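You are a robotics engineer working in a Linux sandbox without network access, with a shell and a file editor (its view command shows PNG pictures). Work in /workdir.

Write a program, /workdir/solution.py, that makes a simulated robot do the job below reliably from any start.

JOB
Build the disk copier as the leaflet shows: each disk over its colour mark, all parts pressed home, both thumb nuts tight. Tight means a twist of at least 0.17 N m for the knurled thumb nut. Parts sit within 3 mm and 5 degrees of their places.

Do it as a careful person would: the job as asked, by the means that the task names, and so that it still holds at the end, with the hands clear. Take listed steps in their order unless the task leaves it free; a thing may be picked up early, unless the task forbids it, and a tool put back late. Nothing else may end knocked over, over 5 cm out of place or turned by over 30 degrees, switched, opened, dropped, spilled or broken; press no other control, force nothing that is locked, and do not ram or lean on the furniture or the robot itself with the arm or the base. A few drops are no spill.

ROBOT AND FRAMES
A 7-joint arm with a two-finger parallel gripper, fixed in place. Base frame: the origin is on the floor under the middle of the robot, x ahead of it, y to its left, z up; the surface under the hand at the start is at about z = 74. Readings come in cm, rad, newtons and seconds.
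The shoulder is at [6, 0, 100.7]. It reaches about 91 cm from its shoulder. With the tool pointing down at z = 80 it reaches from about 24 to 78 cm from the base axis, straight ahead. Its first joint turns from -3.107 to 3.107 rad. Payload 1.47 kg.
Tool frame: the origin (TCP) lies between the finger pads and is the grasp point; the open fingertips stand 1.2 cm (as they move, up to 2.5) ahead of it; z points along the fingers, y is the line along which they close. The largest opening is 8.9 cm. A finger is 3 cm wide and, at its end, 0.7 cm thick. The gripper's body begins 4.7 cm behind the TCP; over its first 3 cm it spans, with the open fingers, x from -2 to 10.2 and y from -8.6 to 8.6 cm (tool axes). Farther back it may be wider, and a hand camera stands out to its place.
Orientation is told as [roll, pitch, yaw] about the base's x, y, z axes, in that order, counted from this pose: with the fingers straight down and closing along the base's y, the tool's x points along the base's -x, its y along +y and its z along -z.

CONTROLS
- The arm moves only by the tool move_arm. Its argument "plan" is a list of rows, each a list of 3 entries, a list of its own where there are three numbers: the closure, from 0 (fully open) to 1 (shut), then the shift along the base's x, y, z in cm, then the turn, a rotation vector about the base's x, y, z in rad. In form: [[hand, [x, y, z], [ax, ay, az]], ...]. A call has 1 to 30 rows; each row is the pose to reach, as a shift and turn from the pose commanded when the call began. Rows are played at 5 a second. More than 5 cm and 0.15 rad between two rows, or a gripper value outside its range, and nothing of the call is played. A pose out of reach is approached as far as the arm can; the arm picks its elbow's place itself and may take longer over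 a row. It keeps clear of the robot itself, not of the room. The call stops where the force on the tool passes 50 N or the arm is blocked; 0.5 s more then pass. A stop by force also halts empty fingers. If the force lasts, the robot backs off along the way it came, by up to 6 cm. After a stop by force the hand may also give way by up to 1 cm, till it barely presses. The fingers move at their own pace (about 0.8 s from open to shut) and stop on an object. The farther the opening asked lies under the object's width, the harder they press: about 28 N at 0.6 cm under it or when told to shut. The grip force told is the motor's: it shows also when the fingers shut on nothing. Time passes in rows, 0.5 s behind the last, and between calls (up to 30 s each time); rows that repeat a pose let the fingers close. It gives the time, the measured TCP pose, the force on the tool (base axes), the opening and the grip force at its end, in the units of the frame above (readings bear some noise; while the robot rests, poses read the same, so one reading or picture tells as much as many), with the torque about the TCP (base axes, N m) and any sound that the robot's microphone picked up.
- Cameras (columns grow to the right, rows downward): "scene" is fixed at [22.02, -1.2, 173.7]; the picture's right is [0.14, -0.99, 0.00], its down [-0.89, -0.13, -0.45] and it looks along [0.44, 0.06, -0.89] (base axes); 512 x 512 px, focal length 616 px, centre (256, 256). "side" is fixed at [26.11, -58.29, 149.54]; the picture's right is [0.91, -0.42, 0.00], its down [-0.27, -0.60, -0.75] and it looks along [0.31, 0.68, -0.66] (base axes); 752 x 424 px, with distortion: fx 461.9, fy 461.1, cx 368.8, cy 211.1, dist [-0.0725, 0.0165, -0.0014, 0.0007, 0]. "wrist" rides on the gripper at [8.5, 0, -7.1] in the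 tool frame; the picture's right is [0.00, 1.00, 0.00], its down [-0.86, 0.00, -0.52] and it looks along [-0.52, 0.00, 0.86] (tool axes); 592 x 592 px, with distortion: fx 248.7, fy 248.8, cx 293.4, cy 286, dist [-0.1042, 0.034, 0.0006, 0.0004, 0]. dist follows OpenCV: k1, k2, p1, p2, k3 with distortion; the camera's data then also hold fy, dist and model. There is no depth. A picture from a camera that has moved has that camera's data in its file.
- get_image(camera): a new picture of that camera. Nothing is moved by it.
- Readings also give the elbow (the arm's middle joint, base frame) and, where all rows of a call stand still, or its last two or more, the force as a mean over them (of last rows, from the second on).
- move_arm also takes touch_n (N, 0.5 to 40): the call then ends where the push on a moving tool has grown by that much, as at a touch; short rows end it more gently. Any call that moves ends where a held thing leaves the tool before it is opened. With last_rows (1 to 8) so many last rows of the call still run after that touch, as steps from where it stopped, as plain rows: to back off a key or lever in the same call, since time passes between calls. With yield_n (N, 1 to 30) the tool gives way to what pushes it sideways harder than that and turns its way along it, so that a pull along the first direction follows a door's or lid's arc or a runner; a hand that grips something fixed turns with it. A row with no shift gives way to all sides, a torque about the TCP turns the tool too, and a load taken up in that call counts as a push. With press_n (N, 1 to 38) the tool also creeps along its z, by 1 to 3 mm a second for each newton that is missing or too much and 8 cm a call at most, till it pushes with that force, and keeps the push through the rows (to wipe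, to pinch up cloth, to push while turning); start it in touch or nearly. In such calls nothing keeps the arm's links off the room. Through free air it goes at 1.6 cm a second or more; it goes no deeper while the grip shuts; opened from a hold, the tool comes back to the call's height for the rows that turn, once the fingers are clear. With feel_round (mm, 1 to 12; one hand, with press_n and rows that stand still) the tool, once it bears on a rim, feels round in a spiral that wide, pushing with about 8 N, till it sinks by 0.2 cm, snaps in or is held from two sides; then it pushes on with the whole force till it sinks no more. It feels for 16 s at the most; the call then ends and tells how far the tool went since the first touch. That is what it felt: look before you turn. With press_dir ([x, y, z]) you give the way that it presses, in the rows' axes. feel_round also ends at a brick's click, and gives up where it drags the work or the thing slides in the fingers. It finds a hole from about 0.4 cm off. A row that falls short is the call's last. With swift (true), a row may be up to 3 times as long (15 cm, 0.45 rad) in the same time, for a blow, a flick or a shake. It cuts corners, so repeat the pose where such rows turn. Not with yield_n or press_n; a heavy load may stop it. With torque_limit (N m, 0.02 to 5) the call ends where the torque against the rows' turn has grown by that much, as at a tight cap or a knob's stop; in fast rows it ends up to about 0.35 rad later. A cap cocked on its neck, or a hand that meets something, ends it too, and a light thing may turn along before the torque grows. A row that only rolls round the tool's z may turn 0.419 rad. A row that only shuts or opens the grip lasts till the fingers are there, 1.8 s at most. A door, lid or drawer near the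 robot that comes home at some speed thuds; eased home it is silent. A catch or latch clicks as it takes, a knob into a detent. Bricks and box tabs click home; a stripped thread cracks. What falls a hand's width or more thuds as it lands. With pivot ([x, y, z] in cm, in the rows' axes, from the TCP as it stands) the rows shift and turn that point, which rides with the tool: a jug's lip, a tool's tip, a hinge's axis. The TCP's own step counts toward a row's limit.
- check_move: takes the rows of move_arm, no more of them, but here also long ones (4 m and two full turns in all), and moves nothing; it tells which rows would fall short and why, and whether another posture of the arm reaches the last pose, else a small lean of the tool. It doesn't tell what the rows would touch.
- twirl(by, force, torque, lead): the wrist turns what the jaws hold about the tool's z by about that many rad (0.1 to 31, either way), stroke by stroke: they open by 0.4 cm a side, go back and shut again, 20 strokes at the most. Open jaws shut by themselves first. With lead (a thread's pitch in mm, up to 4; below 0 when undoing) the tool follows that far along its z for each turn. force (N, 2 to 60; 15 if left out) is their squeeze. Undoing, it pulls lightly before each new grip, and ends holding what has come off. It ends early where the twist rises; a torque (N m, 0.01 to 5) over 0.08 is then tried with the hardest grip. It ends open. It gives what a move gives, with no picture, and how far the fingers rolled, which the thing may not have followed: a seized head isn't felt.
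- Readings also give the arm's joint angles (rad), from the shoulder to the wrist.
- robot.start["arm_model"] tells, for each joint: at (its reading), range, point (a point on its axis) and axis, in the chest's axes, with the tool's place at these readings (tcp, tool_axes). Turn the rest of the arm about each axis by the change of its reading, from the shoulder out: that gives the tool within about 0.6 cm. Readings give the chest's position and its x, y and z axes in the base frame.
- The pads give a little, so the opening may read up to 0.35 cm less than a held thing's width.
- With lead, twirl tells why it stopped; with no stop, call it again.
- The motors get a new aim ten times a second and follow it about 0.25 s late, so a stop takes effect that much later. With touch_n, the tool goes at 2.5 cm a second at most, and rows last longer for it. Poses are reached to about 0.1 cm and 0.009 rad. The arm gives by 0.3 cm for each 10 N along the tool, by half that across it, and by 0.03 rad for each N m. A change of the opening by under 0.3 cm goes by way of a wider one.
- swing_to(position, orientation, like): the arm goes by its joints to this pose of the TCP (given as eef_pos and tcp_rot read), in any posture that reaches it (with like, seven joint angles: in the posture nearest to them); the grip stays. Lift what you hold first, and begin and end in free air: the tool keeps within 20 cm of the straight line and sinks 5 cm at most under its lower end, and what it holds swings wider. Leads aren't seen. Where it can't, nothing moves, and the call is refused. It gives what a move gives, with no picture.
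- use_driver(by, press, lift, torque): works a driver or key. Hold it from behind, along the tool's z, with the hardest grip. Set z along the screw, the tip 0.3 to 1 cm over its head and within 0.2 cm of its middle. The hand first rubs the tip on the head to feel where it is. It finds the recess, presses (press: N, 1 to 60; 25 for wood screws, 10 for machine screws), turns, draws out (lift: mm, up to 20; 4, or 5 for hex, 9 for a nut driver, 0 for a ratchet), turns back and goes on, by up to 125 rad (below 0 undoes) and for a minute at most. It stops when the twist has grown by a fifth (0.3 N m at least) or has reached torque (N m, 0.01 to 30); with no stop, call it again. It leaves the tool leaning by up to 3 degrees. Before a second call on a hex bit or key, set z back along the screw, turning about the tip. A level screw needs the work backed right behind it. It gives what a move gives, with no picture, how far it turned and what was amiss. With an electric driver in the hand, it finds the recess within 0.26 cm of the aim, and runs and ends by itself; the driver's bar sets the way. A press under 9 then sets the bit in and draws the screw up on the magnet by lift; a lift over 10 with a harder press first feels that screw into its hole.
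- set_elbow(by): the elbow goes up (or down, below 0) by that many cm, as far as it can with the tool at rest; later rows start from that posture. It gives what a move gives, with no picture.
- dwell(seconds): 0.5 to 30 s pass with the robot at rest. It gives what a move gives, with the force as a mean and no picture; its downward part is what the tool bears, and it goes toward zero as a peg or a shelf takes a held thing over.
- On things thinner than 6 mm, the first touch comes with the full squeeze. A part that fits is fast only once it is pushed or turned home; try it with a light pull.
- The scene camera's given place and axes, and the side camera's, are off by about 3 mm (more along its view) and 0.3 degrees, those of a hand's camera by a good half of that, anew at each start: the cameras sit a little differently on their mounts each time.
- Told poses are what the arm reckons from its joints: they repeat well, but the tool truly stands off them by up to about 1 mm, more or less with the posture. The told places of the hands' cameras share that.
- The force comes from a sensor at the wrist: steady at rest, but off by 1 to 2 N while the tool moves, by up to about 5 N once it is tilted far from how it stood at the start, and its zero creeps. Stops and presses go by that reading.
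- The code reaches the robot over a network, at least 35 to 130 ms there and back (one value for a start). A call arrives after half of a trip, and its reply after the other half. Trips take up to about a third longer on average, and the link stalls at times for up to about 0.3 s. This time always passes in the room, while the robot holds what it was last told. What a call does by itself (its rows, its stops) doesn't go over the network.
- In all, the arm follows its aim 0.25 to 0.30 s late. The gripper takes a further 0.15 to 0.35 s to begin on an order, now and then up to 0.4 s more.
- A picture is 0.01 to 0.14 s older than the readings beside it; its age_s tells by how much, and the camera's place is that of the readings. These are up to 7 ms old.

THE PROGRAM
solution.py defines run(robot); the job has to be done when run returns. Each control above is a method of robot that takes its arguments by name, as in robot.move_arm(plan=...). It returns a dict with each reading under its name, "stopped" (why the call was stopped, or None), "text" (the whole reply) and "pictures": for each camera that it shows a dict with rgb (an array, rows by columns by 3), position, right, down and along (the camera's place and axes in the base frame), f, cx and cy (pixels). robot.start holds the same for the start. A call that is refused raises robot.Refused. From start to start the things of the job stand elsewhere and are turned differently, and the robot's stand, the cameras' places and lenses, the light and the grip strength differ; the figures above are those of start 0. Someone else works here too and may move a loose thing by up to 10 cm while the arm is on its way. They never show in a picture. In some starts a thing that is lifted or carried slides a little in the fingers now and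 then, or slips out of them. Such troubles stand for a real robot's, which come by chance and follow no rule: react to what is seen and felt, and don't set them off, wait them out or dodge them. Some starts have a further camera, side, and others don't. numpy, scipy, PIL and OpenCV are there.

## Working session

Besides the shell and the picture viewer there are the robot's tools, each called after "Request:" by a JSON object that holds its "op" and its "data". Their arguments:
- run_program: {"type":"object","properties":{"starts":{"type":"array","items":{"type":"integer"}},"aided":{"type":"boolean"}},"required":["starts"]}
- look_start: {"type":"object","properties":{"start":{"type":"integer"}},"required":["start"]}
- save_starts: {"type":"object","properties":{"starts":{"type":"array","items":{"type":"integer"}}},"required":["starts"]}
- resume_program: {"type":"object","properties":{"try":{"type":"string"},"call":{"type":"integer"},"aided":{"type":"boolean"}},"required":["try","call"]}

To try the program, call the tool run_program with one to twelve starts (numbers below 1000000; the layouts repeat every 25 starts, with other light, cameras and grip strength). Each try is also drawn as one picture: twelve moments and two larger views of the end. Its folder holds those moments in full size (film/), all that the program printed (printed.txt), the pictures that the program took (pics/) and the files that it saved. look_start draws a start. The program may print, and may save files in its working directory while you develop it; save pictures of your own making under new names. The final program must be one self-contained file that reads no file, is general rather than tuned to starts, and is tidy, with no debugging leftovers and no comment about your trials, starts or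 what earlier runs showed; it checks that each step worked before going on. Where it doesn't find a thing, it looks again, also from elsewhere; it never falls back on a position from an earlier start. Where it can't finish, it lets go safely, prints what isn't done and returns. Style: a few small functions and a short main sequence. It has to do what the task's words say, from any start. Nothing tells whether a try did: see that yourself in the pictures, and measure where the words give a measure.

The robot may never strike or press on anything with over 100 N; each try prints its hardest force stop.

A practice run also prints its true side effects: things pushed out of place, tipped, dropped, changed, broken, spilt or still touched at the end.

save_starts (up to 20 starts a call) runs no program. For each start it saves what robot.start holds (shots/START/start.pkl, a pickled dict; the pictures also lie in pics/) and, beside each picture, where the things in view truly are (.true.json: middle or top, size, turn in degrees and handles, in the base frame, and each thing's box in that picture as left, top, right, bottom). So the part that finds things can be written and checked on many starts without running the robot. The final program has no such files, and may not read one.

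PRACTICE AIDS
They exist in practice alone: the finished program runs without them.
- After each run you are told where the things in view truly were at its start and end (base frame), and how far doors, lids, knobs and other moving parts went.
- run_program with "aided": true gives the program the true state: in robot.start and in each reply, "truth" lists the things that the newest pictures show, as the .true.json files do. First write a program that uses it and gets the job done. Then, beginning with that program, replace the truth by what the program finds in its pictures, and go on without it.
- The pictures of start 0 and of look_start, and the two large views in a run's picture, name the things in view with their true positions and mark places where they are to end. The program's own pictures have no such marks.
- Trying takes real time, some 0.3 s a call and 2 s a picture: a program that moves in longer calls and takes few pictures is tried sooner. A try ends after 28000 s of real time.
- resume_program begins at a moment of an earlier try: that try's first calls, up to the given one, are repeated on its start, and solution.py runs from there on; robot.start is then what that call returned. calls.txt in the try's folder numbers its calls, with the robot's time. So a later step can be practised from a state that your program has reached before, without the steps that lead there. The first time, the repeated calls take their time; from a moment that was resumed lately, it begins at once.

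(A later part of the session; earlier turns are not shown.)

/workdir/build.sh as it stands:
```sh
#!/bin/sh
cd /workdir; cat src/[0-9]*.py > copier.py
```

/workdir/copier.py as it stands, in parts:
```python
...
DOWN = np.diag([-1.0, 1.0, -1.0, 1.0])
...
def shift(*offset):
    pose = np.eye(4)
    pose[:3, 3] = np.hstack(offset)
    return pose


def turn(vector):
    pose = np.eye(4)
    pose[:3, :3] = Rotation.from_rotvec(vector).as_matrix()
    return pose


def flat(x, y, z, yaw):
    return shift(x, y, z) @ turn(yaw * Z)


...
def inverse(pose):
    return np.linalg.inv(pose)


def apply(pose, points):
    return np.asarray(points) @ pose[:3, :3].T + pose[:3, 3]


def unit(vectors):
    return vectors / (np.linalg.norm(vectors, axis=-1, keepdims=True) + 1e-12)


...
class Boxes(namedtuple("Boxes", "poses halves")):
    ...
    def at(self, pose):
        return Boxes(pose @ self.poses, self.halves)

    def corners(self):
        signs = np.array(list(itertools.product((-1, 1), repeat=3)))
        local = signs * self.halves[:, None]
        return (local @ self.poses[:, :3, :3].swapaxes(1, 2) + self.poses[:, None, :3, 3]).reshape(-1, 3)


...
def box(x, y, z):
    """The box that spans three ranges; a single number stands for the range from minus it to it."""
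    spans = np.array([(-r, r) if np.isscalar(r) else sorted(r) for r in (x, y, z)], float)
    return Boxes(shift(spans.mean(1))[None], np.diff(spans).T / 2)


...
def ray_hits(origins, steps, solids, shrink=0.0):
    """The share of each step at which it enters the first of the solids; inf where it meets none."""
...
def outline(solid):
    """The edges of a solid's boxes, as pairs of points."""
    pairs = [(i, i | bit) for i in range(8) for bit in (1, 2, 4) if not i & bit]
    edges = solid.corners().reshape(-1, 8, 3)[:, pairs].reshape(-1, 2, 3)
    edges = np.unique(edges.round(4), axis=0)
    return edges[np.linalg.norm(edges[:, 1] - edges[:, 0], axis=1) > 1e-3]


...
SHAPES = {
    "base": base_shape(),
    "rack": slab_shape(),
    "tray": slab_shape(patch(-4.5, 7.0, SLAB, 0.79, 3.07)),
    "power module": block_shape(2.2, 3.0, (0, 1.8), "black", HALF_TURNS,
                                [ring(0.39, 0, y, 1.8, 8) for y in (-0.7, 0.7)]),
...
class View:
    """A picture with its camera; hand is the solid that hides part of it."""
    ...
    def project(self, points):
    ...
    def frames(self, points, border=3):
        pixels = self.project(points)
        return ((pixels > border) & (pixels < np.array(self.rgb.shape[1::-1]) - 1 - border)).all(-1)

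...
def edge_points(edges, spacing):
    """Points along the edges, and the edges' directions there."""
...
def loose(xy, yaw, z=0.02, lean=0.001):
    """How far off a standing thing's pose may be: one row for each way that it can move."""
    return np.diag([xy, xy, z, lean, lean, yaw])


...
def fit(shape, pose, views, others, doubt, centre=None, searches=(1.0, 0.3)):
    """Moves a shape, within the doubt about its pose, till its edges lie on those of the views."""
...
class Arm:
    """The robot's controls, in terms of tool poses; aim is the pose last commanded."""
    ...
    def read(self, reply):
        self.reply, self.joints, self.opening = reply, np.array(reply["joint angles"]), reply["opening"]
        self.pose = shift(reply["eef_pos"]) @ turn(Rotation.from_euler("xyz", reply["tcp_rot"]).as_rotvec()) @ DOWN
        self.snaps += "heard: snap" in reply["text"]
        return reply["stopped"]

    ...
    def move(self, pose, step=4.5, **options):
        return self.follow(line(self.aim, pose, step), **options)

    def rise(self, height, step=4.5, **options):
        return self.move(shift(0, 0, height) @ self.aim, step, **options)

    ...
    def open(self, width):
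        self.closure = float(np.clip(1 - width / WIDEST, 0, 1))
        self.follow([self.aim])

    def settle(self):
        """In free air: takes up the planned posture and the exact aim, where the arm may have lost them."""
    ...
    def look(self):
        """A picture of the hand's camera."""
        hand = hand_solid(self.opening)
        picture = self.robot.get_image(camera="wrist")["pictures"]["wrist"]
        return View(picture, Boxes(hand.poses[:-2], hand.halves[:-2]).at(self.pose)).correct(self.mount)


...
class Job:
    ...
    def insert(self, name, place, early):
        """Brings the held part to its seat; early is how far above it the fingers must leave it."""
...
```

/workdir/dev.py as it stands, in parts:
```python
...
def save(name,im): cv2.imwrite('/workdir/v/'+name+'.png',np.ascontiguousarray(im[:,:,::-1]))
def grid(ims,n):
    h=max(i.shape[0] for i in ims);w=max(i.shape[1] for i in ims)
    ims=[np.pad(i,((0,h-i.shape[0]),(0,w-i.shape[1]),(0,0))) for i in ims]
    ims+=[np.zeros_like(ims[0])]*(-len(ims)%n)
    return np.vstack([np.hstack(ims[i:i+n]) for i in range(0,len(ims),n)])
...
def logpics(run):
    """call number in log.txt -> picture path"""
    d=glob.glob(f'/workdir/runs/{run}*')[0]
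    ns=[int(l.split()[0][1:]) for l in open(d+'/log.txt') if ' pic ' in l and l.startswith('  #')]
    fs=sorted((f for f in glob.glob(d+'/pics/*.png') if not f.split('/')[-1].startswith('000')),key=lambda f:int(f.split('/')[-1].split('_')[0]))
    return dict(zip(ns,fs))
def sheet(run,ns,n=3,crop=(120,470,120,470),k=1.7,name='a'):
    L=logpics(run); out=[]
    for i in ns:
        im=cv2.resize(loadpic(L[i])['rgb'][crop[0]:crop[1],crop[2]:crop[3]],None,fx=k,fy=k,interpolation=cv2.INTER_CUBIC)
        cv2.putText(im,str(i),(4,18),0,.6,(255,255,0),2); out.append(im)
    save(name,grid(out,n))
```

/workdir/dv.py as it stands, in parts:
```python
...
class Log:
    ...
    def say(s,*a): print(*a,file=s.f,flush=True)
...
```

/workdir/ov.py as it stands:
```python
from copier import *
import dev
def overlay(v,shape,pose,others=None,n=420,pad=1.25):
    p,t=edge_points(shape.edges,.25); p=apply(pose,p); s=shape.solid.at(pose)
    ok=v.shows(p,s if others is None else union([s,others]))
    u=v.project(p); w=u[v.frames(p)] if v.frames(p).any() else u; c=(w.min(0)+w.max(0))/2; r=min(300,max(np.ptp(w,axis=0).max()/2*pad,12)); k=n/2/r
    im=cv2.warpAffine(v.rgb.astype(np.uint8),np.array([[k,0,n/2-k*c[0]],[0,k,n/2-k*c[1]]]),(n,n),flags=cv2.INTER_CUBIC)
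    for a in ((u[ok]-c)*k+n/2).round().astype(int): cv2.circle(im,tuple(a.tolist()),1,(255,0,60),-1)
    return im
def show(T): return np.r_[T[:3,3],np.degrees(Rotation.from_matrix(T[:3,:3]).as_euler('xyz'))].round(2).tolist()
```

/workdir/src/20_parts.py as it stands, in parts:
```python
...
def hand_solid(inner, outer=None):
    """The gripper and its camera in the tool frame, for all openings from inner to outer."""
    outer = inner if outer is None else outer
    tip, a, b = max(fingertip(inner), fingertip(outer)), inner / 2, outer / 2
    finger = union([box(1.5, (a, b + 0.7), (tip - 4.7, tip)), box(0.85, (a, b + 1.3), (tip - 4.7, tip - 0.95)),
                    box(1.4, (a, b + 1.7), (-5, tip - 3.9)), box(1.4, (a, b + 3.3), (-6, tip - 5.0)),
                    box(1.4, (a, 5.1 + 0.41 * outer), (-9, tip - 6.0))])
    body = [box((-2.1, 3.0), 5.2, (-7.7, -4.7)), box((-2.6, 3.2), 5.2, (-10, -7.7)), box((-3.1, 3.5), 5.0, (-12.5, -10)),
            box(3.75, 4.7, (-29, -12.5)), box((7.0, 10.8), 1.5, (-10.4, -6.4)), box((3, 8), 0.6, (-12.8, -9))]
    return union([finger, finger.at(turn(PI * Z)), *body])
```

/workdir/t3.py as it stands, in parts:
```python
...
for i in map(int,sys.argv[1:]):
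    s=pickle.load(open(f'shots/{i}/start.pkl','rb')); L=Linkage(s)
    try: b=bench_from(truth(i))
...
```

View /workdir/runs/011_start4/film.png

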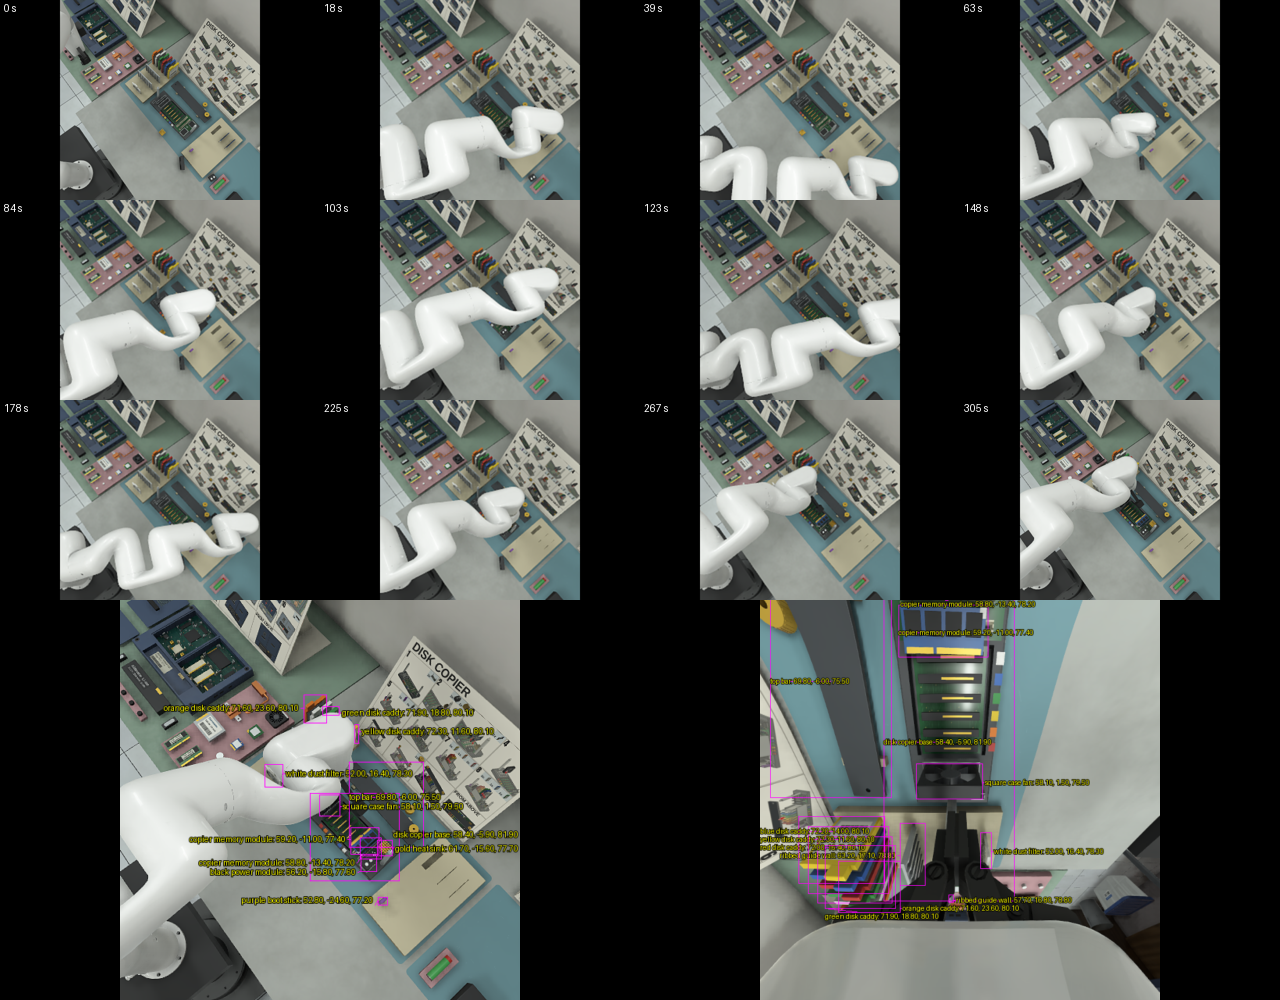

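```bash
cd /workdir; grep -e "#7 " -e "#9 " -e "#10 " -e "#3 " -e "#14 " runs/011_start4/log.txt | cut -c130-; head -1 runs/011_start4/log.txt; grep -n "hardest at 50" runs/010_start4/log.txt | head -1 | cut -c1-600;  grep -n -B8 -m1 "hardest at 50" runs/010_start4/log.txt | cut -c1-400
```

```text
] o 5.98 24.2 stops so far: 1, the hardest at 50 N stopped in row 12: touch the
0.52, 0.23] o 5.98 23.9 the tool went since the first touch: [-0.15, 0.02, -0.11] stops so far: 1, the hardest at 50 N
so far: 1, the hardest at 50 N
so far: 1, the hardest at 50 N
0.0 14.4 stops so far: 1, the hardest at 50 N stopped in row 15: touch the
['stopped', 'text', 'time_s', 'eef_pos', 'tcp_rot', 'contact_force', 'ft_torque', 'opening', 'grasp_force', 'joint angles', 'elbow', "joints allow a turn about the tool's z of", 'chest position', 'chest axes', 'stops so far', 'stopped in row 9', 'truth', 'pictures', 'arm_model']
70:  #40 move_arm {'n': 12, 'd': [0.07, -0.03, -11.6]} t 80.3 [56.18, -15.8, 84.37] F [-0.4, 0.7, 0.3] M [-0.02, -0.03, 0.03] o 0.0 19.0 stops so far: 1, the hardest at 50 N stopped in row 12: the force on the tool passed its limit at 50 N (the readings are from after the stop); the commanded pose is now the measured one
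62-  #34 move_arm {'touch_n': 20, 'n': 11, 'd': [0.0, 0.0, -1.2]} t 65.7 [55.66, -15.89, 80.65] F [0.5, 0.0, -0.2] M [0.0, -0.02, 0.03] o 2.2 23.4 stopped in row 9: touch the 
63-left at [0.01, -0.09, 0.22, 1.09, -0.12, -0.23]
64-  #35 move_arm {'n': 3, 'd': [0.0, 0.0, 0.0]} t 67.3 [55.67, -15.89, 80.65] F [0.2, 0.0, -0.2] M [0.01, 0.03, 0.0] o 2.69 0.1
65-  #36 move_arm {'n': 4, 'd': [0.0, 0.0, 2.42]} t 68.8 [55.59, -15.91, 83.04] F [0.2, -0.2, -0.1] M [0.02, 0.02, 0.01] o 2.69 0.0
66-  #37 pic wrist
67-refit power module [0.04, -0.01, -0.04, -0.03, 0.09, -0.06] 0.67 99 T [-0.1, 0.1, 0.04] yaw 0.0 tilt 0
68-  #38 move_arm {'n': 3, 'd': [0.0, 0.0, 0.0]} t 70.7 [55.59, -15.91, 83.02] F [0.1, 0.0, -0.2] M [0.01, 0.02, 0.0] o 0.0 19.4
69-  #39 move_arm {'n': 30, 'd': [0.48, 0.06, 11.98]} t 77.4 [56.13, -15.79, 95.02] F [0.0, 0.1, 0.0] M [-0.01, 0.01, 0.0] o 0.0 19.4
70:  #40 move_arm {'n': 12, 'd': [0.07, -0.03, -11.6]} t 80.3 [56.18, -15.8, 84.37] F [-0.4, 0.7, 0.3] M [-0.02, -0.03, 0.03] o 0.0 19.0 stops so far: 1, the hardest at 50 N stopped in row 12: the force on the tool passed its limit at 50 N (the readings are from after the stop); the commanded pose is now the measured one
```

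```bash
cd /workdir; cat > solution.py <<'E'
import sys; sys.path.insert(0,'/workdir')
from dv import Log
from copier import *
from ov import show
def run(robot):
    R=Log(robot); say=R.say
    a=Arm(R); a.closure=1
    a.open(6.7); a.rise(-1.2,.15,touch_n=4); say('after release',show(a.pose))
    a.rise(12); a.settle()
    base=flat(58.4,-5.95,74,np.radians(-87)); 
    m=fit(SHAPES['base'],base,[a.look()],SHAPES['fan'].solid.at(base@flat(-7.5,0,2.5,0)),loose(.3,.02,.1)); say(show(m.pose),m.share); base=m.pose
    stud=apply(base,[-12,0,15.9])
    a.open(6.0)
    yaw=a.aim[:3,:3].copy()
    for dx,dy in ((-4.75,0),(-4.2,0),(-3.7,0),(-3.2,0),(-2.7,0),(-2.3,0),(-3.2,2.5),(-4,3.5),(-2.6,4.5)):
        # stud at (dx,dy) in the tool frame
        p=a.aim.copy(); p[:3,3]=stud-yaw@np.array([dx,dy,-3.5])
        a.move(p); s=a.rise(-4.6,.25,touch_n=3)
        say('PROBE',dx,dy,'stopped' if s else 'free',apply(inverse(a.pose),stud).round(2))
        a.move(p)
E
```

```text
(no output)
```

Request:
{"op": "resume_program", "data": {"try": "010_start4", "call": 136}}

```text
start 4: the program ran to its end; ended at 315 s after 33 calls; force stops 0; side effects: none; picture: runs/012_start4/film.png
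truly, at the start (base frame, cm): disk copier base middle [58.4, -5.9, 81.9], turned -87.0 degrees; ribbed guide wall middle [63.2, 17.1, 78.8], turned -87.0 degrees; ribbed guide wall middle [57.7, 16.8, 78.8], turned -87.0 degrees; square case fan middle [45.7, -26.1, 77.0], turned -37.0 degrees; white dust filter middle [52.0, 16.4, 78.3], turned 3.0 degrees; top bar middle [69.8, -6.0, 75.5], turned -90.0 degrees; copier memory module middle [69.3, -30.0, 76.3], turned -90.0 degrees; copier memory module middle [69.3, -34.0, 76.3], turned -90.0 degrees; gold heat sink middle [48.0, -9.2, 75.0], turned -178.0 degrees; black power module middle [52.6, -39.8, 74.9], turned 82.0 degrees; purple boot stick middle [52.8, -24.6, 77.2], turned -90.0 degrees; red disk caddy middle [72.0, 16.4, 80.1], turned -87.0 degrees; orange disk caddy middle [71.6, 23.6, 80.1], turned -87.0 degrees; yellow disk caddy middle [72.3, 11.6, 80.1], turned -87.0 degrees; green disk caddy middle [71.9, 18.8, 80.1], turned -87.0 degrees; blue disk caddy middle [72.2, 14.0, 80.1], turned -87.0 degrees
truly, at the end (base frame, cm): disk copier base middle [58.4, -5.9, 81.9], turned -87.0 degrees; ribbed guide wall middle [63.2, 17.1, 78.8], turned -87.0 degrees; ribbed guide wall middle [57.7, 16.8, 78.8], turned -87.0 degrees; square case fan middle [58.1, 1.5, 79.5], turned -87.0 degrees; white dust filter middle [52.0, 16.4, 78.3], turned 3.0 degrees; top bar middle [69.8, -6.0, 75.5], turned -90.0 degrees; copier memory module middle [59.2, -11.0, 77.4], turned -84.0 degrees; copier memory module middle [58.8, -13.4, 78.2], turned -87.0 degrees; gold heat sink middle [61.7, -15.6, 77.7], turned 93.0 degrees; black power module middle [56.2, -15.9, 77.6], turned -87.0 degrees; purple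 boot stick middle [52.8, -24.6, 77.2], turned -90.0 degrees; red disk caddy middle [72.0, 16.4, 80.1], turned -87.0 degrees; orange disk caddy middle [71.6, 23.6, 80.1], turned -87.0 degrees; yellow disk caddy middle [72.3, 11.6, 80.1], turned -87.0 degrees; green disk caddy middle [71.9, 18.8, 80.1], turned -87.0 degrees; blue disk caddy middle [72.2, 14.0, 80.1], turned -87.0 degrees
```

```bash
cd /workdir; sed -e 's/stops so far: 1, the hardest at 50 N//' runs/012_start4/log.txt | cut -c1-220 | grep -v "move_arm {'n'"
```

```text
  #2 move_arm {'touch_n': 4, 'n': 11, 'd': [0.0, 0.0, -1.2]} t 262.4 [58.11, 1.21, 81.69] F [-0.6, -0.1, 0.1] M [0.03, -0.09, 0.0] o 6.68 0.0  stopped in row 3: touch the 
after release [58.11, 1.21, 81.69, 180.0, 0.23, -86.67]
  #4 swing_to {} t 264.9 [58.06, 1.28, 93.69] F [-0.4, -0.2, -0.2] M [0.04, -0.05, -0.02] o 6.68 0.1 
  #5 pic wrist
[58.51, -6.07, 74.12, -0.0, -0.0, -86.96] 0.8177368003864359
  #8 move_arm {'touch_n': 3, 'n': 21, 'd': [0.0, 0.0, -4.6]} t 271.1 [58.14, 1.21, 84.51] F [-0.9, -0.3, 0.9] M [0.06, -0.01, -0.01] o 5.98 0.7  stopped in row 11: touch the
PROBE -4.75 0 stopped [-4.72 -0.   -5.5 ]
  #11 move_arm {'touch_n': 3, 'n': 21, 'd': [0.0, 0.0, -4.6]} t 276.4 [58.16, 1.72, 84.54] F [-0.6, -0.3, 0.4] M [0.04, -0.03, -0.01] o 5.98 0.1  stopped in row 10: touch the
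PROBE -4.2 0 stopped [-4.21  0.05 -5.47]
  #14 move_arm {'touch_n': 3, 'n': 21, 'd': [0.0, 0.0, -4.6]} t 281.6 [58.1, 2.22, 84.52] F [-0.2, -0.3, 0.1] M [0.04, -0.01, -0.01] o 5.98 0.4  stopped in row 10: touch the
PROBE -3.7 0 stopped [-3.71  0.02 -5.49]
  #17 move_arm {'touch_n': 3, 'n': 21, 'd': [0.0, 0.0, -4.6]} t 286.9 [58.09, 2.71, 84.54] F [-0.2, -0.2, 0.2] M [0.04, -0.02, -0.01] o 5.98 0.1  stopped in row 10: touch the
PROBE -3.2 0 stopped [-3.22  0.04 -5.47]
  #20 move_arm {'touch_n': 3, 'n': 21, 'd': [0.0, 0.0, -4.6]} t 292.2 [58.01, 3.24, 84.48] F [-0.5, -0.1, 0.4] M [0.0, -0.01, -0.01] o 5.98 0.3  stopped in row 11: touch the
PROBE -2.7 0 stopped [-2.69 -0.01 -5.53]
  #23 move_arm {'touch_n': 3, 'n': 21, 'd': [0.0, 0.0, -4.6]} t 297.5 [58.01, 3.66, 84.51] F [-0.6, -0.1, 0.5] M [0.0, 0.02, -0.01] o 5.98 0.3  stopped in row 11: touch the
PROBE -2.3 0 stopped [-2.26  0.01 -5.51]
  #26 move_arm {'touch_n': 3, 'n': 21, 'd': [0.0, 0.0, -4.6]} t 302.8 [60.6, 2.88, 84.59] F [-0.8, -0.3, 0.4] M [0.03, -0.02, -0.01] o 5.98 0.4  stopped in row 10: touch the
PROBE -3.2 2.5 stopped [-3.2   2.55 -5.42]
  #29 move_arm {'touch_n': 3, 'n': 21, 'd': [0.0, 0.0, -4.6]} t 308.1 [61.6, 2.15, 84.58] F [-0.8, -0.3, 0.5] M [0.04, -0.03, -0.01] o 5.98 0.1  stopped in row 10: touch the
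PROBE -4 3.5 stopped [-3.98  3.51 -5.42]
  #32 move_arm {'touch_n': 3, 'n': 21, 'd': [0.0, 0.0, -4.6]} t 313.3 [62.56, 3.59, 84.56] F [-0.9, 0.1, 0.3] M [-0.03, -0.07, -0.01] o 5.98 0.3  stopped in row 10: touch the
PROBE -2.6 4.5 stopped [-2.6   4.55 -5.44]
```

```bash
cd /workdir; cat > solution.py <<'E'
import sys; sys.path.insert(0,'/workdir')
from dv import Log
from copier import *
from ov import show
def run(robot):
    R=Log(robot); say=R.say
    a=Arm(R); a.closure=1
    a.open(6.7); a.rise(14); a.settle()
    base=flat(58.45,-6.03,74,np.radians(-87))
    stud=apply(base,[12,0,15.9])
    a.open(2.4)
    def probe(yaw,pts):
        rot=(turn(np.radians(yaw)*Z)@DOWN)[:3,:3]
        for k,(dx,dy) in enumerate(pts):
            p=np.eye(4); p[:3,:3]=rot; p[:3,3]=stud-rot@np.array([dx,dy,-3.0])
            if k==0:
                a.rise(97-a.aim[2,3]); q=p.copy(); q[2,3]=97; a.aim=q; a.sure=False; a.settle()
            a.move(p); s=a.rise(-8.2,.45,touch_n=3)
            say('PROBE',dx,dy,'stopped' if s else 'free',apply(inverse(a.pose),stud).round(2),a.reply['contact_force'],a.reply['ft_torque'])
            a.move(p)
    probe(93,[(-x,0) for x in (6.5,6,5.5,5,4.6,4.2,3.8,3.4,3.0,2.6,2.2)]+[(-5,2),(-4.2,2),(-3.4,2),(-2.6,2),(-5,3.5),(-4.2,3.5),(-3.4,3.5),(-2.6,3.5),(-4.2,5),(-3.4,5),(-2.6,5),(-1.8,5)])
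    probe(-87,[(x,0) for x in (2.2,2.6,3,3.4,3.8,4.2,4.6,5,5.5,6,6.5,7,7.5,9,11,11.6)]+[(3,2),(4,2),(5,2),(6,2),(9,2),(9,2.6),(9,3.5),(3,3.5),(4,3.5),(5,3.5),(3,5),(4,5)])
E
```

```text
(no output)
```

Request:
{"op": "resume_program", "data": {"try": "010_start4", "call": 136}}

```text
start 4: the program ran to its end; ended at 545 s after 161 calls; force stops 0; side effects: none; picture: runs/013_start4/film.png
truly, at the start (base frame, cm): disk copier base middle [58.4, -5.9, 81.9], turned -87.0 degrees; ribbed guide wall middle [63.2, 17.1, 78.8], turned -87.0 degrees; ribbed guide wall middle [57.7, 16.8, 78.8], turned -87.0 degrees; square case fan middle [45.7, -26.1, 77.0], turned -37.0 degrees; white dust filter middle [52.0, 16.4, 78.3], turned 3.0 degrees; top bar middle [69.8, -6.0, 75.5], turned -90.0 degrees; copier memory module middle [69.3, -30.0, 76.3], turned -90.0 degrees; copier memory module middle [69.3, -34.0, 76.3], turned -90.0 degrees; gold heat sink middle [48.0, -9.2, 75.0], turned -178.0 degrees; black power module middle [52.6, -39.8, 74.9], turned 82.0 degrees; purple boot stick middle [52.8, -24.6, 77.2], turned -90.0 degrees; red disk caddy middle [72.0, 16.4, 80.1], turned -87.0 degrees; orange disk caddy middle [71.6, 23.6, 80.1], turned -87.0 degrees; yellow disk caddy middle [72.3, 11.6, 80.1], turned -87.0 degrees; green disk caddy middle [71.9, 18.8, 80.1], turned -87.0 degrees; blue disk caddy middle [72.2, 14.0, 80.1], turned -87.0 degrees
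truly, at the end (base frame, cm): disk copier base middle [59.5, -8.3, 81.9], turned -85.0 degrees; ribbed guide wall middle [63.2, 17.1, 78.8], turned -87.0 degrees; ribbed guide wall middle [57.7, 16.8, 78.8], turned -87.0 degrees; square case fan middle [58.8, -1.0, 79.5], turned -85.0 degrees; white dust filter middle [52.0, 16.4, 78.3], turned 3.0 degrees; top bar middle [69.8, -6.0, 75.5], turned -90.0 degrees; copier memory module middle [60.3, -12.4, 77.3], turned -85.0 degrees; copier memory module middle [60.1, -15.8, 78.2], turned -85.0 degrees; gold heat sink middle [63.1, -17.8, 77.7], turned 96.0 degrees; black power module middle [57.6, -18.3, 77.6], turned -85.0 degrees; purple boot stick middle [52.8, -24.6, 77.2], turned -90.0 degrees; red disk caddy middle [72.0, 16.4, 80.1], turned -87.0 degrees; orange disk caddy middle [71.6, 23.6, 80.1], turned -87.0 degrees; yellow disk caddy middle [72.3, 11.6, 80.1], turned -87.0 degrees; green disk caddy middle [71.9, 18.8, 80.1], turned -87.0 degrees; blue disk caddy middle [72.2, 14.0, 80.1], turned -87.0 degrees
```

```bash
cd /workdir; grep PROBE runs/013_start4/log.txt; head -8 runs/013_start4/log.txt | cut -c1-200
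```

```text
PROBE -6.5 0 free [ -6.52   0.01 -11.18] [-0.3, 0.0, -0.6] [0.0, -0.05, 0.0]
PROBE -6 0 stopped [-6.01 -0.01 -9.43] [-0.4, -0.3, -0.5] [0.04, -0.05, 0.0]
PROBE -5.5 0 stopped [-5.55 -0.03 -8.18] [-0.4, -0.1, -0.2] [0.02, -0.07, 0.0]
PROBE -5 0 stopped [-4.96  0.02 -8.24] [-0.4, -0.2, 0.0] [0.03, -0.06, 0.0]
PROBE -4.6 0 stopped [-4.6  -0.05 -8.22] [-0.8, -0.2, 0.3] [0.06, -0.1, 0.01]
PROBE -4.2 0 stopped [-4.24 -0.01 -8.24] [-0.4, -0.3, 0.3] [0.06, -0.07, 0.0]
PROBE -3.8 0 stopped [-3.82 -0.   -8.22] [-1.0, -0.1, 0.6] [0.04, -0.13, 0.02]
PROBE -3.4 0 stopped [-3.41 -0.   -8.19] [-0.8, -0.4, 0.2] [0.07, -0.11, 0.02]
PROBE -3.0 0 stopped [-2.98  0.03 -9.04] [-0.2, 0.1, -0.5] [-0.06, -0.15, 0.02]
PROBE -2.6 0 stopped [-2.67 -0.16 -5.6 ] [1.2, -7.8, -13.6] [-0.76, 0.34, -0.13]
PROBE -2.2 0 stopped [-2.32 -0.2  -4.64] [-0.2, -6.6, -13.0] [-0.51, 0.0, 0.05]
PROBE -5 2 stopped [-4.81  1.8  -7.56] [-0.8, -3.0, -1.3] [0.12, -0.1, 0.03]
PROBE -4.2 2 stopped [-4.45  1.71 -5.64] [-0.7, -3.3, -0.9] [0.17, -0.08, 0.03]
PROBE -3.4 2 stopped [-3.52  1.82 -4.93] [-0.7, 0.0, -0.5] [0.0, -0.08, 0.02]
PROBE -2.6 2 stopped [-2.69  1.78 -4.9 ] [-0.6, 0.1, -0.4] [-0.01, -0.08, 0.0]
PROBE -5 3.5 stopped [-4.81  3.3  -7.59] [1.1, -2.7, -0.9] [0.15, 0.01, 0.01]
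PROBE -4.2 3.5 stopped [-4.37  3.29 -5.6 ] [-0.4, -1.4, -0.3] [0.1, -0.08, 0.02]
PROBE -3.4 3.5 stopped [-4.16  3.17 -3.46] [-0.2, -0.8, -0.9] [0.04, -0.06, 0.0]
PROBE -2.6 3.5 stopped [-4.12  3.15 -3.45] [0.4, -0.8, -0.5] [0.02, -0.06, 0.01]
PROBE -4.2 5 stopped [-5.08  4.69 -9.81] [0.7, -2.7, -1.8] [0.17, -0.01, 0.04]
PROBE -3.4 5 stopped [-4.62  4.63 -6.92] [0.2, -2.0, -0.2] [0.11, -0.02, 0.05]
PROBE -2.6 5 stopped [-3.91  4.65 -4.93] [-1.1, -0.1, -0.2] [0.03, -0.08, 0.01]
PROBE -1.8 5 stopped [-3.89  4.66 -3.37] [-0.4, 0.0, -0.5] [-0.01, -0.06, 0.01]
PROBE 2.2 0 stopped [ 2.28 -0.71 -2.55] [6.2, -0.7, -0.8] [0.04, 0.21, 0.0]
PROBE 2.6 0 stopped [ 2.27 -1.26 -2.79] [6.2, -0.8, -2.0] [0.0, 0.2, -0.02]
PROBE 3 0 stopped [ 2.27 -1.65 -2.93] [5.7, -0.9, -2.7] [-0.05, 0.15, 0.02]
PROBE 3.4 0 stopped [ 2.26 -2.03 -3.07] [5.0, -1.5, -0.6] [0.01, 0.37, 0.01]
PROBE 3.8 0 stopped [ 2.29 -2.05 -3.11] [0.8, -0.6, -0.5] [-0.07, 0.06, 0.02]
PROBE 4.2 0 stopped [ 2.29 -2.05 -3.07] [-1.3, 0.5, -0.7] [0.0, 0.02, -0.01]
PROBE 4.6 0 stopped [ 2.35 -2.05 -3.1 ] [-0.1, -0.4, -0.7] [-0.07, 0.07, 0.02]
PROBE 5 0 stopped [ 2.35 -2.04 -3.06] [-1.6, 0.8, -0.8] [-0.01, 0.03, -0.02]
PROBE 5.5 0 stopped [ 2.43 -2.07 -3.11] [0.5, -1.5, -0.8] [-0.07, 0.09, 0.04]
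PROBE 6 0 stopped [ 2.43 -2.07 -3.12] [-2.3, -0.6, -0.8] [-0.03, -0.01, 0.02]
PROBE 6.5 0 stopped [ 2.46 -2.06 -3.11] [-1.5, -0.2, -0.8] [0.0, 0.02, 0.0]
PROBE 7 0 stopped [ 2.52 -2.05 -3.17] [-0.6, -0.5, -0.7] [-0.05, 0.06, 0.01]
PROBE 7.5 0 stopped [ 2.53 -2.06 -3.16] [-2.2, 0.5, -0.8] [-0.02, 0.01, 0.0]
PROBE 9 0 stopped [ 3.57 -2.15 -2.96] [0.8, -2.4, -0.9] [0.01, 0.06, -0.01]
PROBE 11 0 stopped [ 5.59 -2.02 -5.87] [-1.1, -0.1, 0.0] [0.04, -0.1, 0.01]
PROBE 11.6 0 stopped [11.57 -0.06 -6.82] [-0.4, 0.3, -0.8] [-0.04, -0.06, 0.0]
PROBE 3 2 stopped [ 3.9   2.02 -2.78] [0.1, -1.2, -1.1] [0.01, -0.02, -0.05]
PROBE 4 2 stopped [ 4.86  1.97 -4.71] [-0.6, 0.1, -0.3] [0.0, -0.07, 0.01]
PROBE 5 2 free [  5.93   2.02 -11.17] [-0.2, 0.2, -0.5] [-0.02, -0.02, 0.0]
PROBE 6 2 free [  6.89   2.01 -11.17] [-0.1, 0.3, -0.8] [-0.03, -0.02, 0.0]
PROBE 9 2 free [  9.9    1.94 -11.12] [-0.3, 0.3, -0.6] [-0.03, -0.05, -0.01]
PROBE 9 2.6 free [  9.9    2.52 -11.17] [-0.5, 0.2, -0.7] [-0.02, -0.07, 0.0]
PROBE 9 3.5 free [  9.97   3.41 -11.14] [-0.3, 0.3, -0.9] [-0.03, -0.04, 0.0]
PROBE 3 3.5 stopped [ 3.96  3.56 -5.42] [-2.2, 0.3, 0.4] [0.0, -0.2, 0.03]
PROBE 4 3.5 stopped [ 4.99  3.63 -6.7 ] [-2.0, -0.6, -0.6] [0.01, -0.15, -0.01]
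PROBE 5 3.5 free [  5.89   3.51 -11.09] [0.0, 0.2, -0.8] [-0.01, 0.0, 0.01]
PROBE 3 5 free [  3.97   5.05 -11.12] [-0.2, 0.2, -0.9] [-0.02, -0.04, 0.0]
PROBE 4 5 stopped [  4.92   4.92 -10.44] [0.6, 0.2, -1.0] [0.01, -0.07, 0.02]
  #1 move_arm {'n': 3, 'd': [0.0, 0.0, 0.0]} t 261.1 [58.06, 1.22, 81.69] F [-0.4, -0.3, -0.3] M [0.05, -0.07, -0.01] o 6.68 0.0 stops so far: 1, the hardest at 50 N
  #2 move_arm {'n': 6, 'd': [0.0, 0.0, 14.0]} t 263.0 [58.04, 1.2, 95.67] F [-0.4, -0.3, -0.5] M [0.05, -0.05, -0.01] o 6.68 0.1 stops so far: 1, the hardest at 50 N
  #3 swing_to {} t 263.9 [58.04, 1.2, 95.65] F [-0.3, -0.3, -0.3] M [0.05, -0.04, -0.01] o 6.68 0.0 stops so far: 1, the hardest at 50 N
  #4 move_arm {'n': 3, 'd': [0.0, 0.0, 0.0]} t 265.8 [58.04, 1.2, 95.65] F [-0.3, -0.2, -0.4] M [0.03, -0.04, -0.01] o 2.45 0.1 stops so far: 1, the hardest at 50 N
  #5 move_arm {'n': 3, 'd': [0.0, 0.0, 1.31]} t 267.0 [58.07, 1.23, 96.99] F [-0.4, -0.4, -0.5] M [0.07, -0.06, -0.02] o 2.45 0.0 stops so far: 1, the hardest at 50 N
  #6 swing_to {} t 268.4 [59.34, -24.6, 96.97] F [-0.1, -0.3, -0.4] M [0.05, -0.02, -0.01] o 2.45 0.0 stops so far: 1, the hardest at 50 N
  #7 move_arm {'n': 5, 'd': [0.0, 0.0, -10.1]} t 270.1 [59.42, -24.52, 86.92] F [-0.2, -0.3, -0.4] M [0.05, -0.03, 0.0] o 2.45 0.0 stops so far: 1, the hardest at 50 N
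  #8 move_arm {'touch_n': 3, 'n': 21, 'd': [0.0, 0.0, -8.2]} t 275.0 [59.47, -24.5, 78.71] F [-0.3, 0.0, -0.6] M [0.0, -0.05, 0.0] o 2.45 0.0 stops so far: 1, the hardest at 50 N
```

```bash
cd /workdir; python - <<'E'
from dev import *
from copier import *
import pickle
out=[]
for i in range(25):
    s=pickle.load(open(f'shots/{i}/start.pkl','rb'))
    if 'side' not in s['pictures']: continue
    v=View(s['pictures']['side']); T=shift(s['eef_pos'])@turn(Rotation.from_euler('xyz',s['tcp_rot']).as_rotvec())@DOWN
    c=apply(T,[0,0,-8]); 
    if not v.frames(c[None],20)[0]: continue
    e=apply(inverse(T),v.eye); print(i,unit(e).round(2))
    u=v.project(c); r=v.focal[0]*14/np.linalg.norm(v.eye-c); k=210/r
    im=cv2.warpAffine(v.rgb.astype(np.uint8),np.array([[k,0,210-k*u[0]],[0,k,210-k*u[1]]]),(420,420),flags=cv2.INTER_CUBIC)
    for a in (v.project(apply(T,box((-5.6,-3.2),2,(-10.7,-8.2)).corners()))-u)*k+210: cv2.circle(im,tuple(a.astype(int).tolist()),2,(255,0,0),-1)
    cv2.putText(im,str(i),(4,18),0,.6,(255,255,0),2); out.append(im)
save('a',grid(out[:8],4))
E
```

```text
0 [ 0.14 -0.89 -0.43]
1 [ 0.33  0.65 -0.68]
2 [ 0.25 -0.68 -0.69]
3 [ 0.1  0.8 -0.6]
4 [ 0.17 -0.94 -0.29]
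5 [ 0.16 -0.9  -0.39]
6 [-0.61  0.41 -0.68]
7 [ 0.27 -0.72 -0.64]
8 [ 0.09  0.68 -0.72]
9 [ 0.12 -0.94 -0.32]
10 [ 0.29 -0.78 -0.56]
11 [ 0.05  0.78 -0.63]
12 [ 0.39 -0.65 -0.66]
14 [ 0.34  0.83 -0.44]
15 [ 0.83  0.37 -0.42]
16 [ 0.02  0.79 -0.62]
17 [ 0.29  0.81 -0.51]
18 [ 0.3   0.81 -0.5 ]
19 [ 0.26 -0.83 -0.49]
20 [ 0.27  0.77 -0.58]
21 [ 0.25  0.89 -0.39]
22 [ 0.37 -0.58 -0.73]
23 [ 0.42 -0.86 -0.29]
24 [ 0.39  0.81 -0.44]
```

View /workdir/v/a.png

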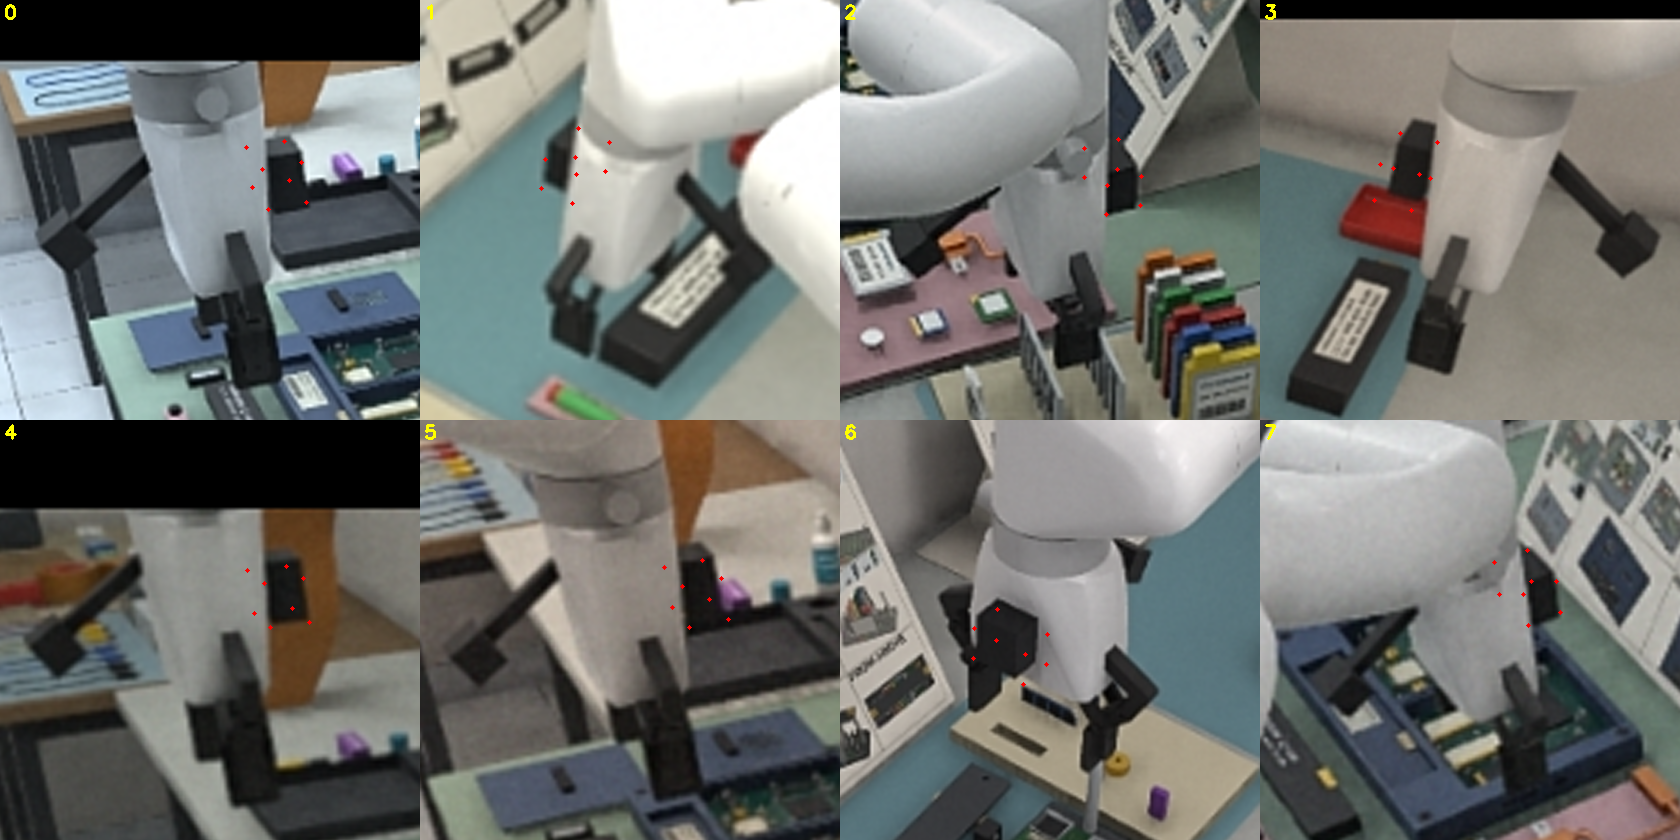

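```bash
cd /workdir; python - <<'E'
s=open('src/20_parts.py').read()
s=s.replace("""box(3.75, 4.7, (-29, -12.5)), box((7.0, 10.8)""","""box(3.75, 4.7, (-29, -12.5)), box((-5.7, -3), 1.55, (-11.4, -8.15)),
            box((7.0, 10.8)""")
open('src/20_parts.py','w').write(s)
E
./build.sh; python - <<'E'
from dev import *
from copier import *
import pickle
out=[]
for i in (0,3,4,6,15,21):
    s=pickle.load(open(f'shots/{i}/start.pkl','rb'))
    v=View(s['pictures']['side']); T=shift(s['eef_pos'])@turn(Rotation.from_euler('xyz',s['tcp_rot']).as_rotvec())@DOWN
    c=apply(T,[1.5,0,-6]); 
    u=v.project(c); r=v.focal[0]*12/np.linalg.norm(v.eye-c); k=280/r
    im=cv2.warpAffine(v.rgb.astype(np.uint8),np.array([[k,0,280-k*u[0]],[0,k,280-k*u[1]]]),(560,560),flags=cv2.INTER_CUBIC)
    h=hand_solid(8.88).at(T); p,_=edge_points(outline(h),.15); p=p[ray_hits(v.eye,p-v.eye,h,.01)>.999]
    for a in (v.project(p)-u)*k+280: cv2.circle(im,tuple(a.astype(int).tolist()),1,(255,0,0),-1)
    cv2.putText(im,str(i),(4,18),0,.6,(255,255,0),2); out.append(im)
save('a',grid(out,3))
E
```

```text
(no output)
```

View /workdir/v/a.png

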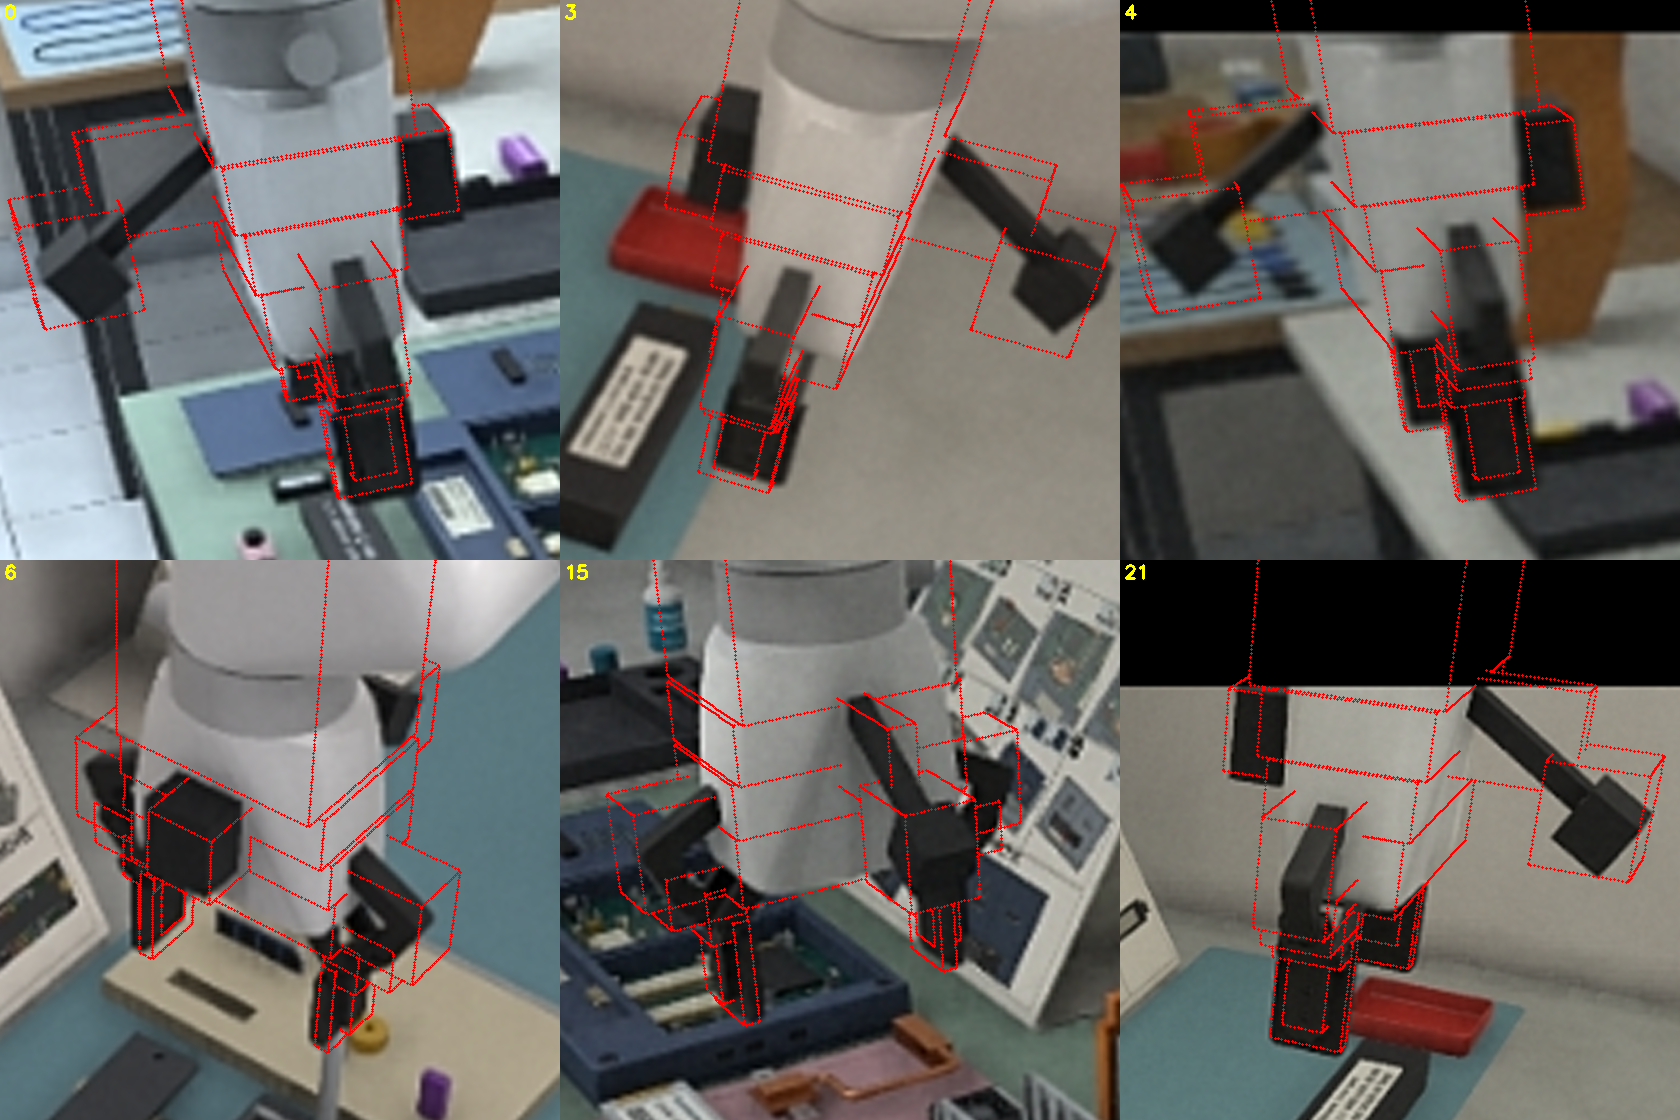

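```bash
cd /workdir
python - <<'E'
from dev import *
from copier import *
from ov import *
L=logpics('010_start4')
import re
for l in open('runs/010_start4/log.txt'):
    if l.startswith('=====') or l.startswith('inhand') or ' pic ' in l: print(l.strip()[:100],end=' | ')
E
```

```text
#5 pic wrist | #8 pic wrist | #11 pic wrist | #14 pic wrist | ===== power module cost 4.206379983037882 w 2.2 early 0 19:18:28 | #18 pic wrist | #20 pic wrist | #27 pic wrist | inhand [0.04, 0.05, -0.22, -1.31, -0.0, 0.01] 0.82 95  T [0.02, -0.01, -0.2] yaw 0.0 tilt 2 | #29 pic wrist | inhand [0.04, 0.09, -0.17, -1.64, 0.0, -0.0] 0.79 94  T [0.07, 0.01, -0.27] yaw 0.0 tilt 2 | #37 pic wrist | #43 pic wrist | ===== heat sink cost 3.521324375708085 w 2.4 early 0 19:19:26 | #47 pic wrist | #49 pic wrist | #54 pic wrist | inhand [0.03, 0.15, -0.1, 0.39, 0.0, -0.01] 0.72 160  T [0.08, 0.09, 0.01] yaw -0.1 tilt 0 | #56 pic wrist | inhand [-0.02, 0.2, -0.16, 0.51, -0.0, 0.02] 0.83 161  T [0.05, 0.04, -0.0] yaw -0.1 tilt 0 | #63 pic wrist | ===== outer memory cost 4.806987554792951 w 6.8 early 0 19:20:02 | #67 pic wrist | #69 pic wrist | #74 pic wrist | inhand [0.04, 0.01, 0.03, -0.0, -1.1, 0.02] 0.7 272  T [-0.01, 0.07, 0.03] yaw -0.2 tilt 1 | #76 pic wrist | inhand [0.05, 0.02, 0.05, -0.01, -1.06, 0.04] 0.69 271  T [0.04, 0.03, 0.03] yaw -0.2 tilt 1 | #82 pic wrist | #88 pic wrist | ===== inner memory cost 3.619542343220172 w 6.8 early 0 19:20:49 | #92 pic wrist | #94 pic wrist | #99 pic wrist | inhand [-0.01, 0.04, -0.03, -0.0, 0.38, -0.02] 0.69 269  T [0.05, 0.09, -0.03] yaw 0.1 tilt 0 | #101 pic wrist | inhand [0.26, 0.02, 0.16, 0.0, -7.52, -0.07] 0.78 268 TAKEN T [0.01, 0.12, 0.0] yaw 0.1 tilt 0 | #108 pic wrist | #117 pic wrist | ===== fan cost 1.2956315593470578 w 6.0 early 0 19:22:02 | #121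 pic wrist | #124 pic wrist | #130 pic wrist | inhand [-0.1, 0.03, -0.06, 0.0, -0.48, -0.0] 0.64 246  T [-0.03, 0.11, 0.06] yaw -0.3 tilt 0 | #132 pic wrist | inhand [-0.12, 0.03, -0.07, 0.0, -0.47, -0.02] 0.6 246  T [0.05, 0.06, -0.02] yaw -0.3 tilt 0 | #140 pic wrist | inhand [-0.1, 0.05, -0.04, 0.0, -0.51, -0.01] 0.64 246  T [0.04, 0.06, 0.03] yaw -0.3 tilt 0 | #142 pic wrist | inhand [-0.09, 0.04, -0.02, 0.0, -0.59, -0.01] 0.61 246  T [0.04, 0.02, 0.04] yaw -0.3 tilt 0 | #150 pic wrist | inhand [-0.14, 0.06, -0.07, 0.0, -0.84, -0.03] 0.62 246  T [0.06, 0.05, 0.03] yaw -0.3 tilt 0 | #152 pic wrist | inhand [-0.11, 0.04, -0.06, 0.0, -0.73, -0.04] 0.61 246  T [0.04, 0.04, 0.01] yaw -0.3 tilt 0 | 
```

```bash
cd /workdir; python - <<'E'
from dev import *
sheet('010_start4',[74,76,101,108],n=4,crop=(200,420,170,420),k=1.9)
E
```

```text
(no output)
```

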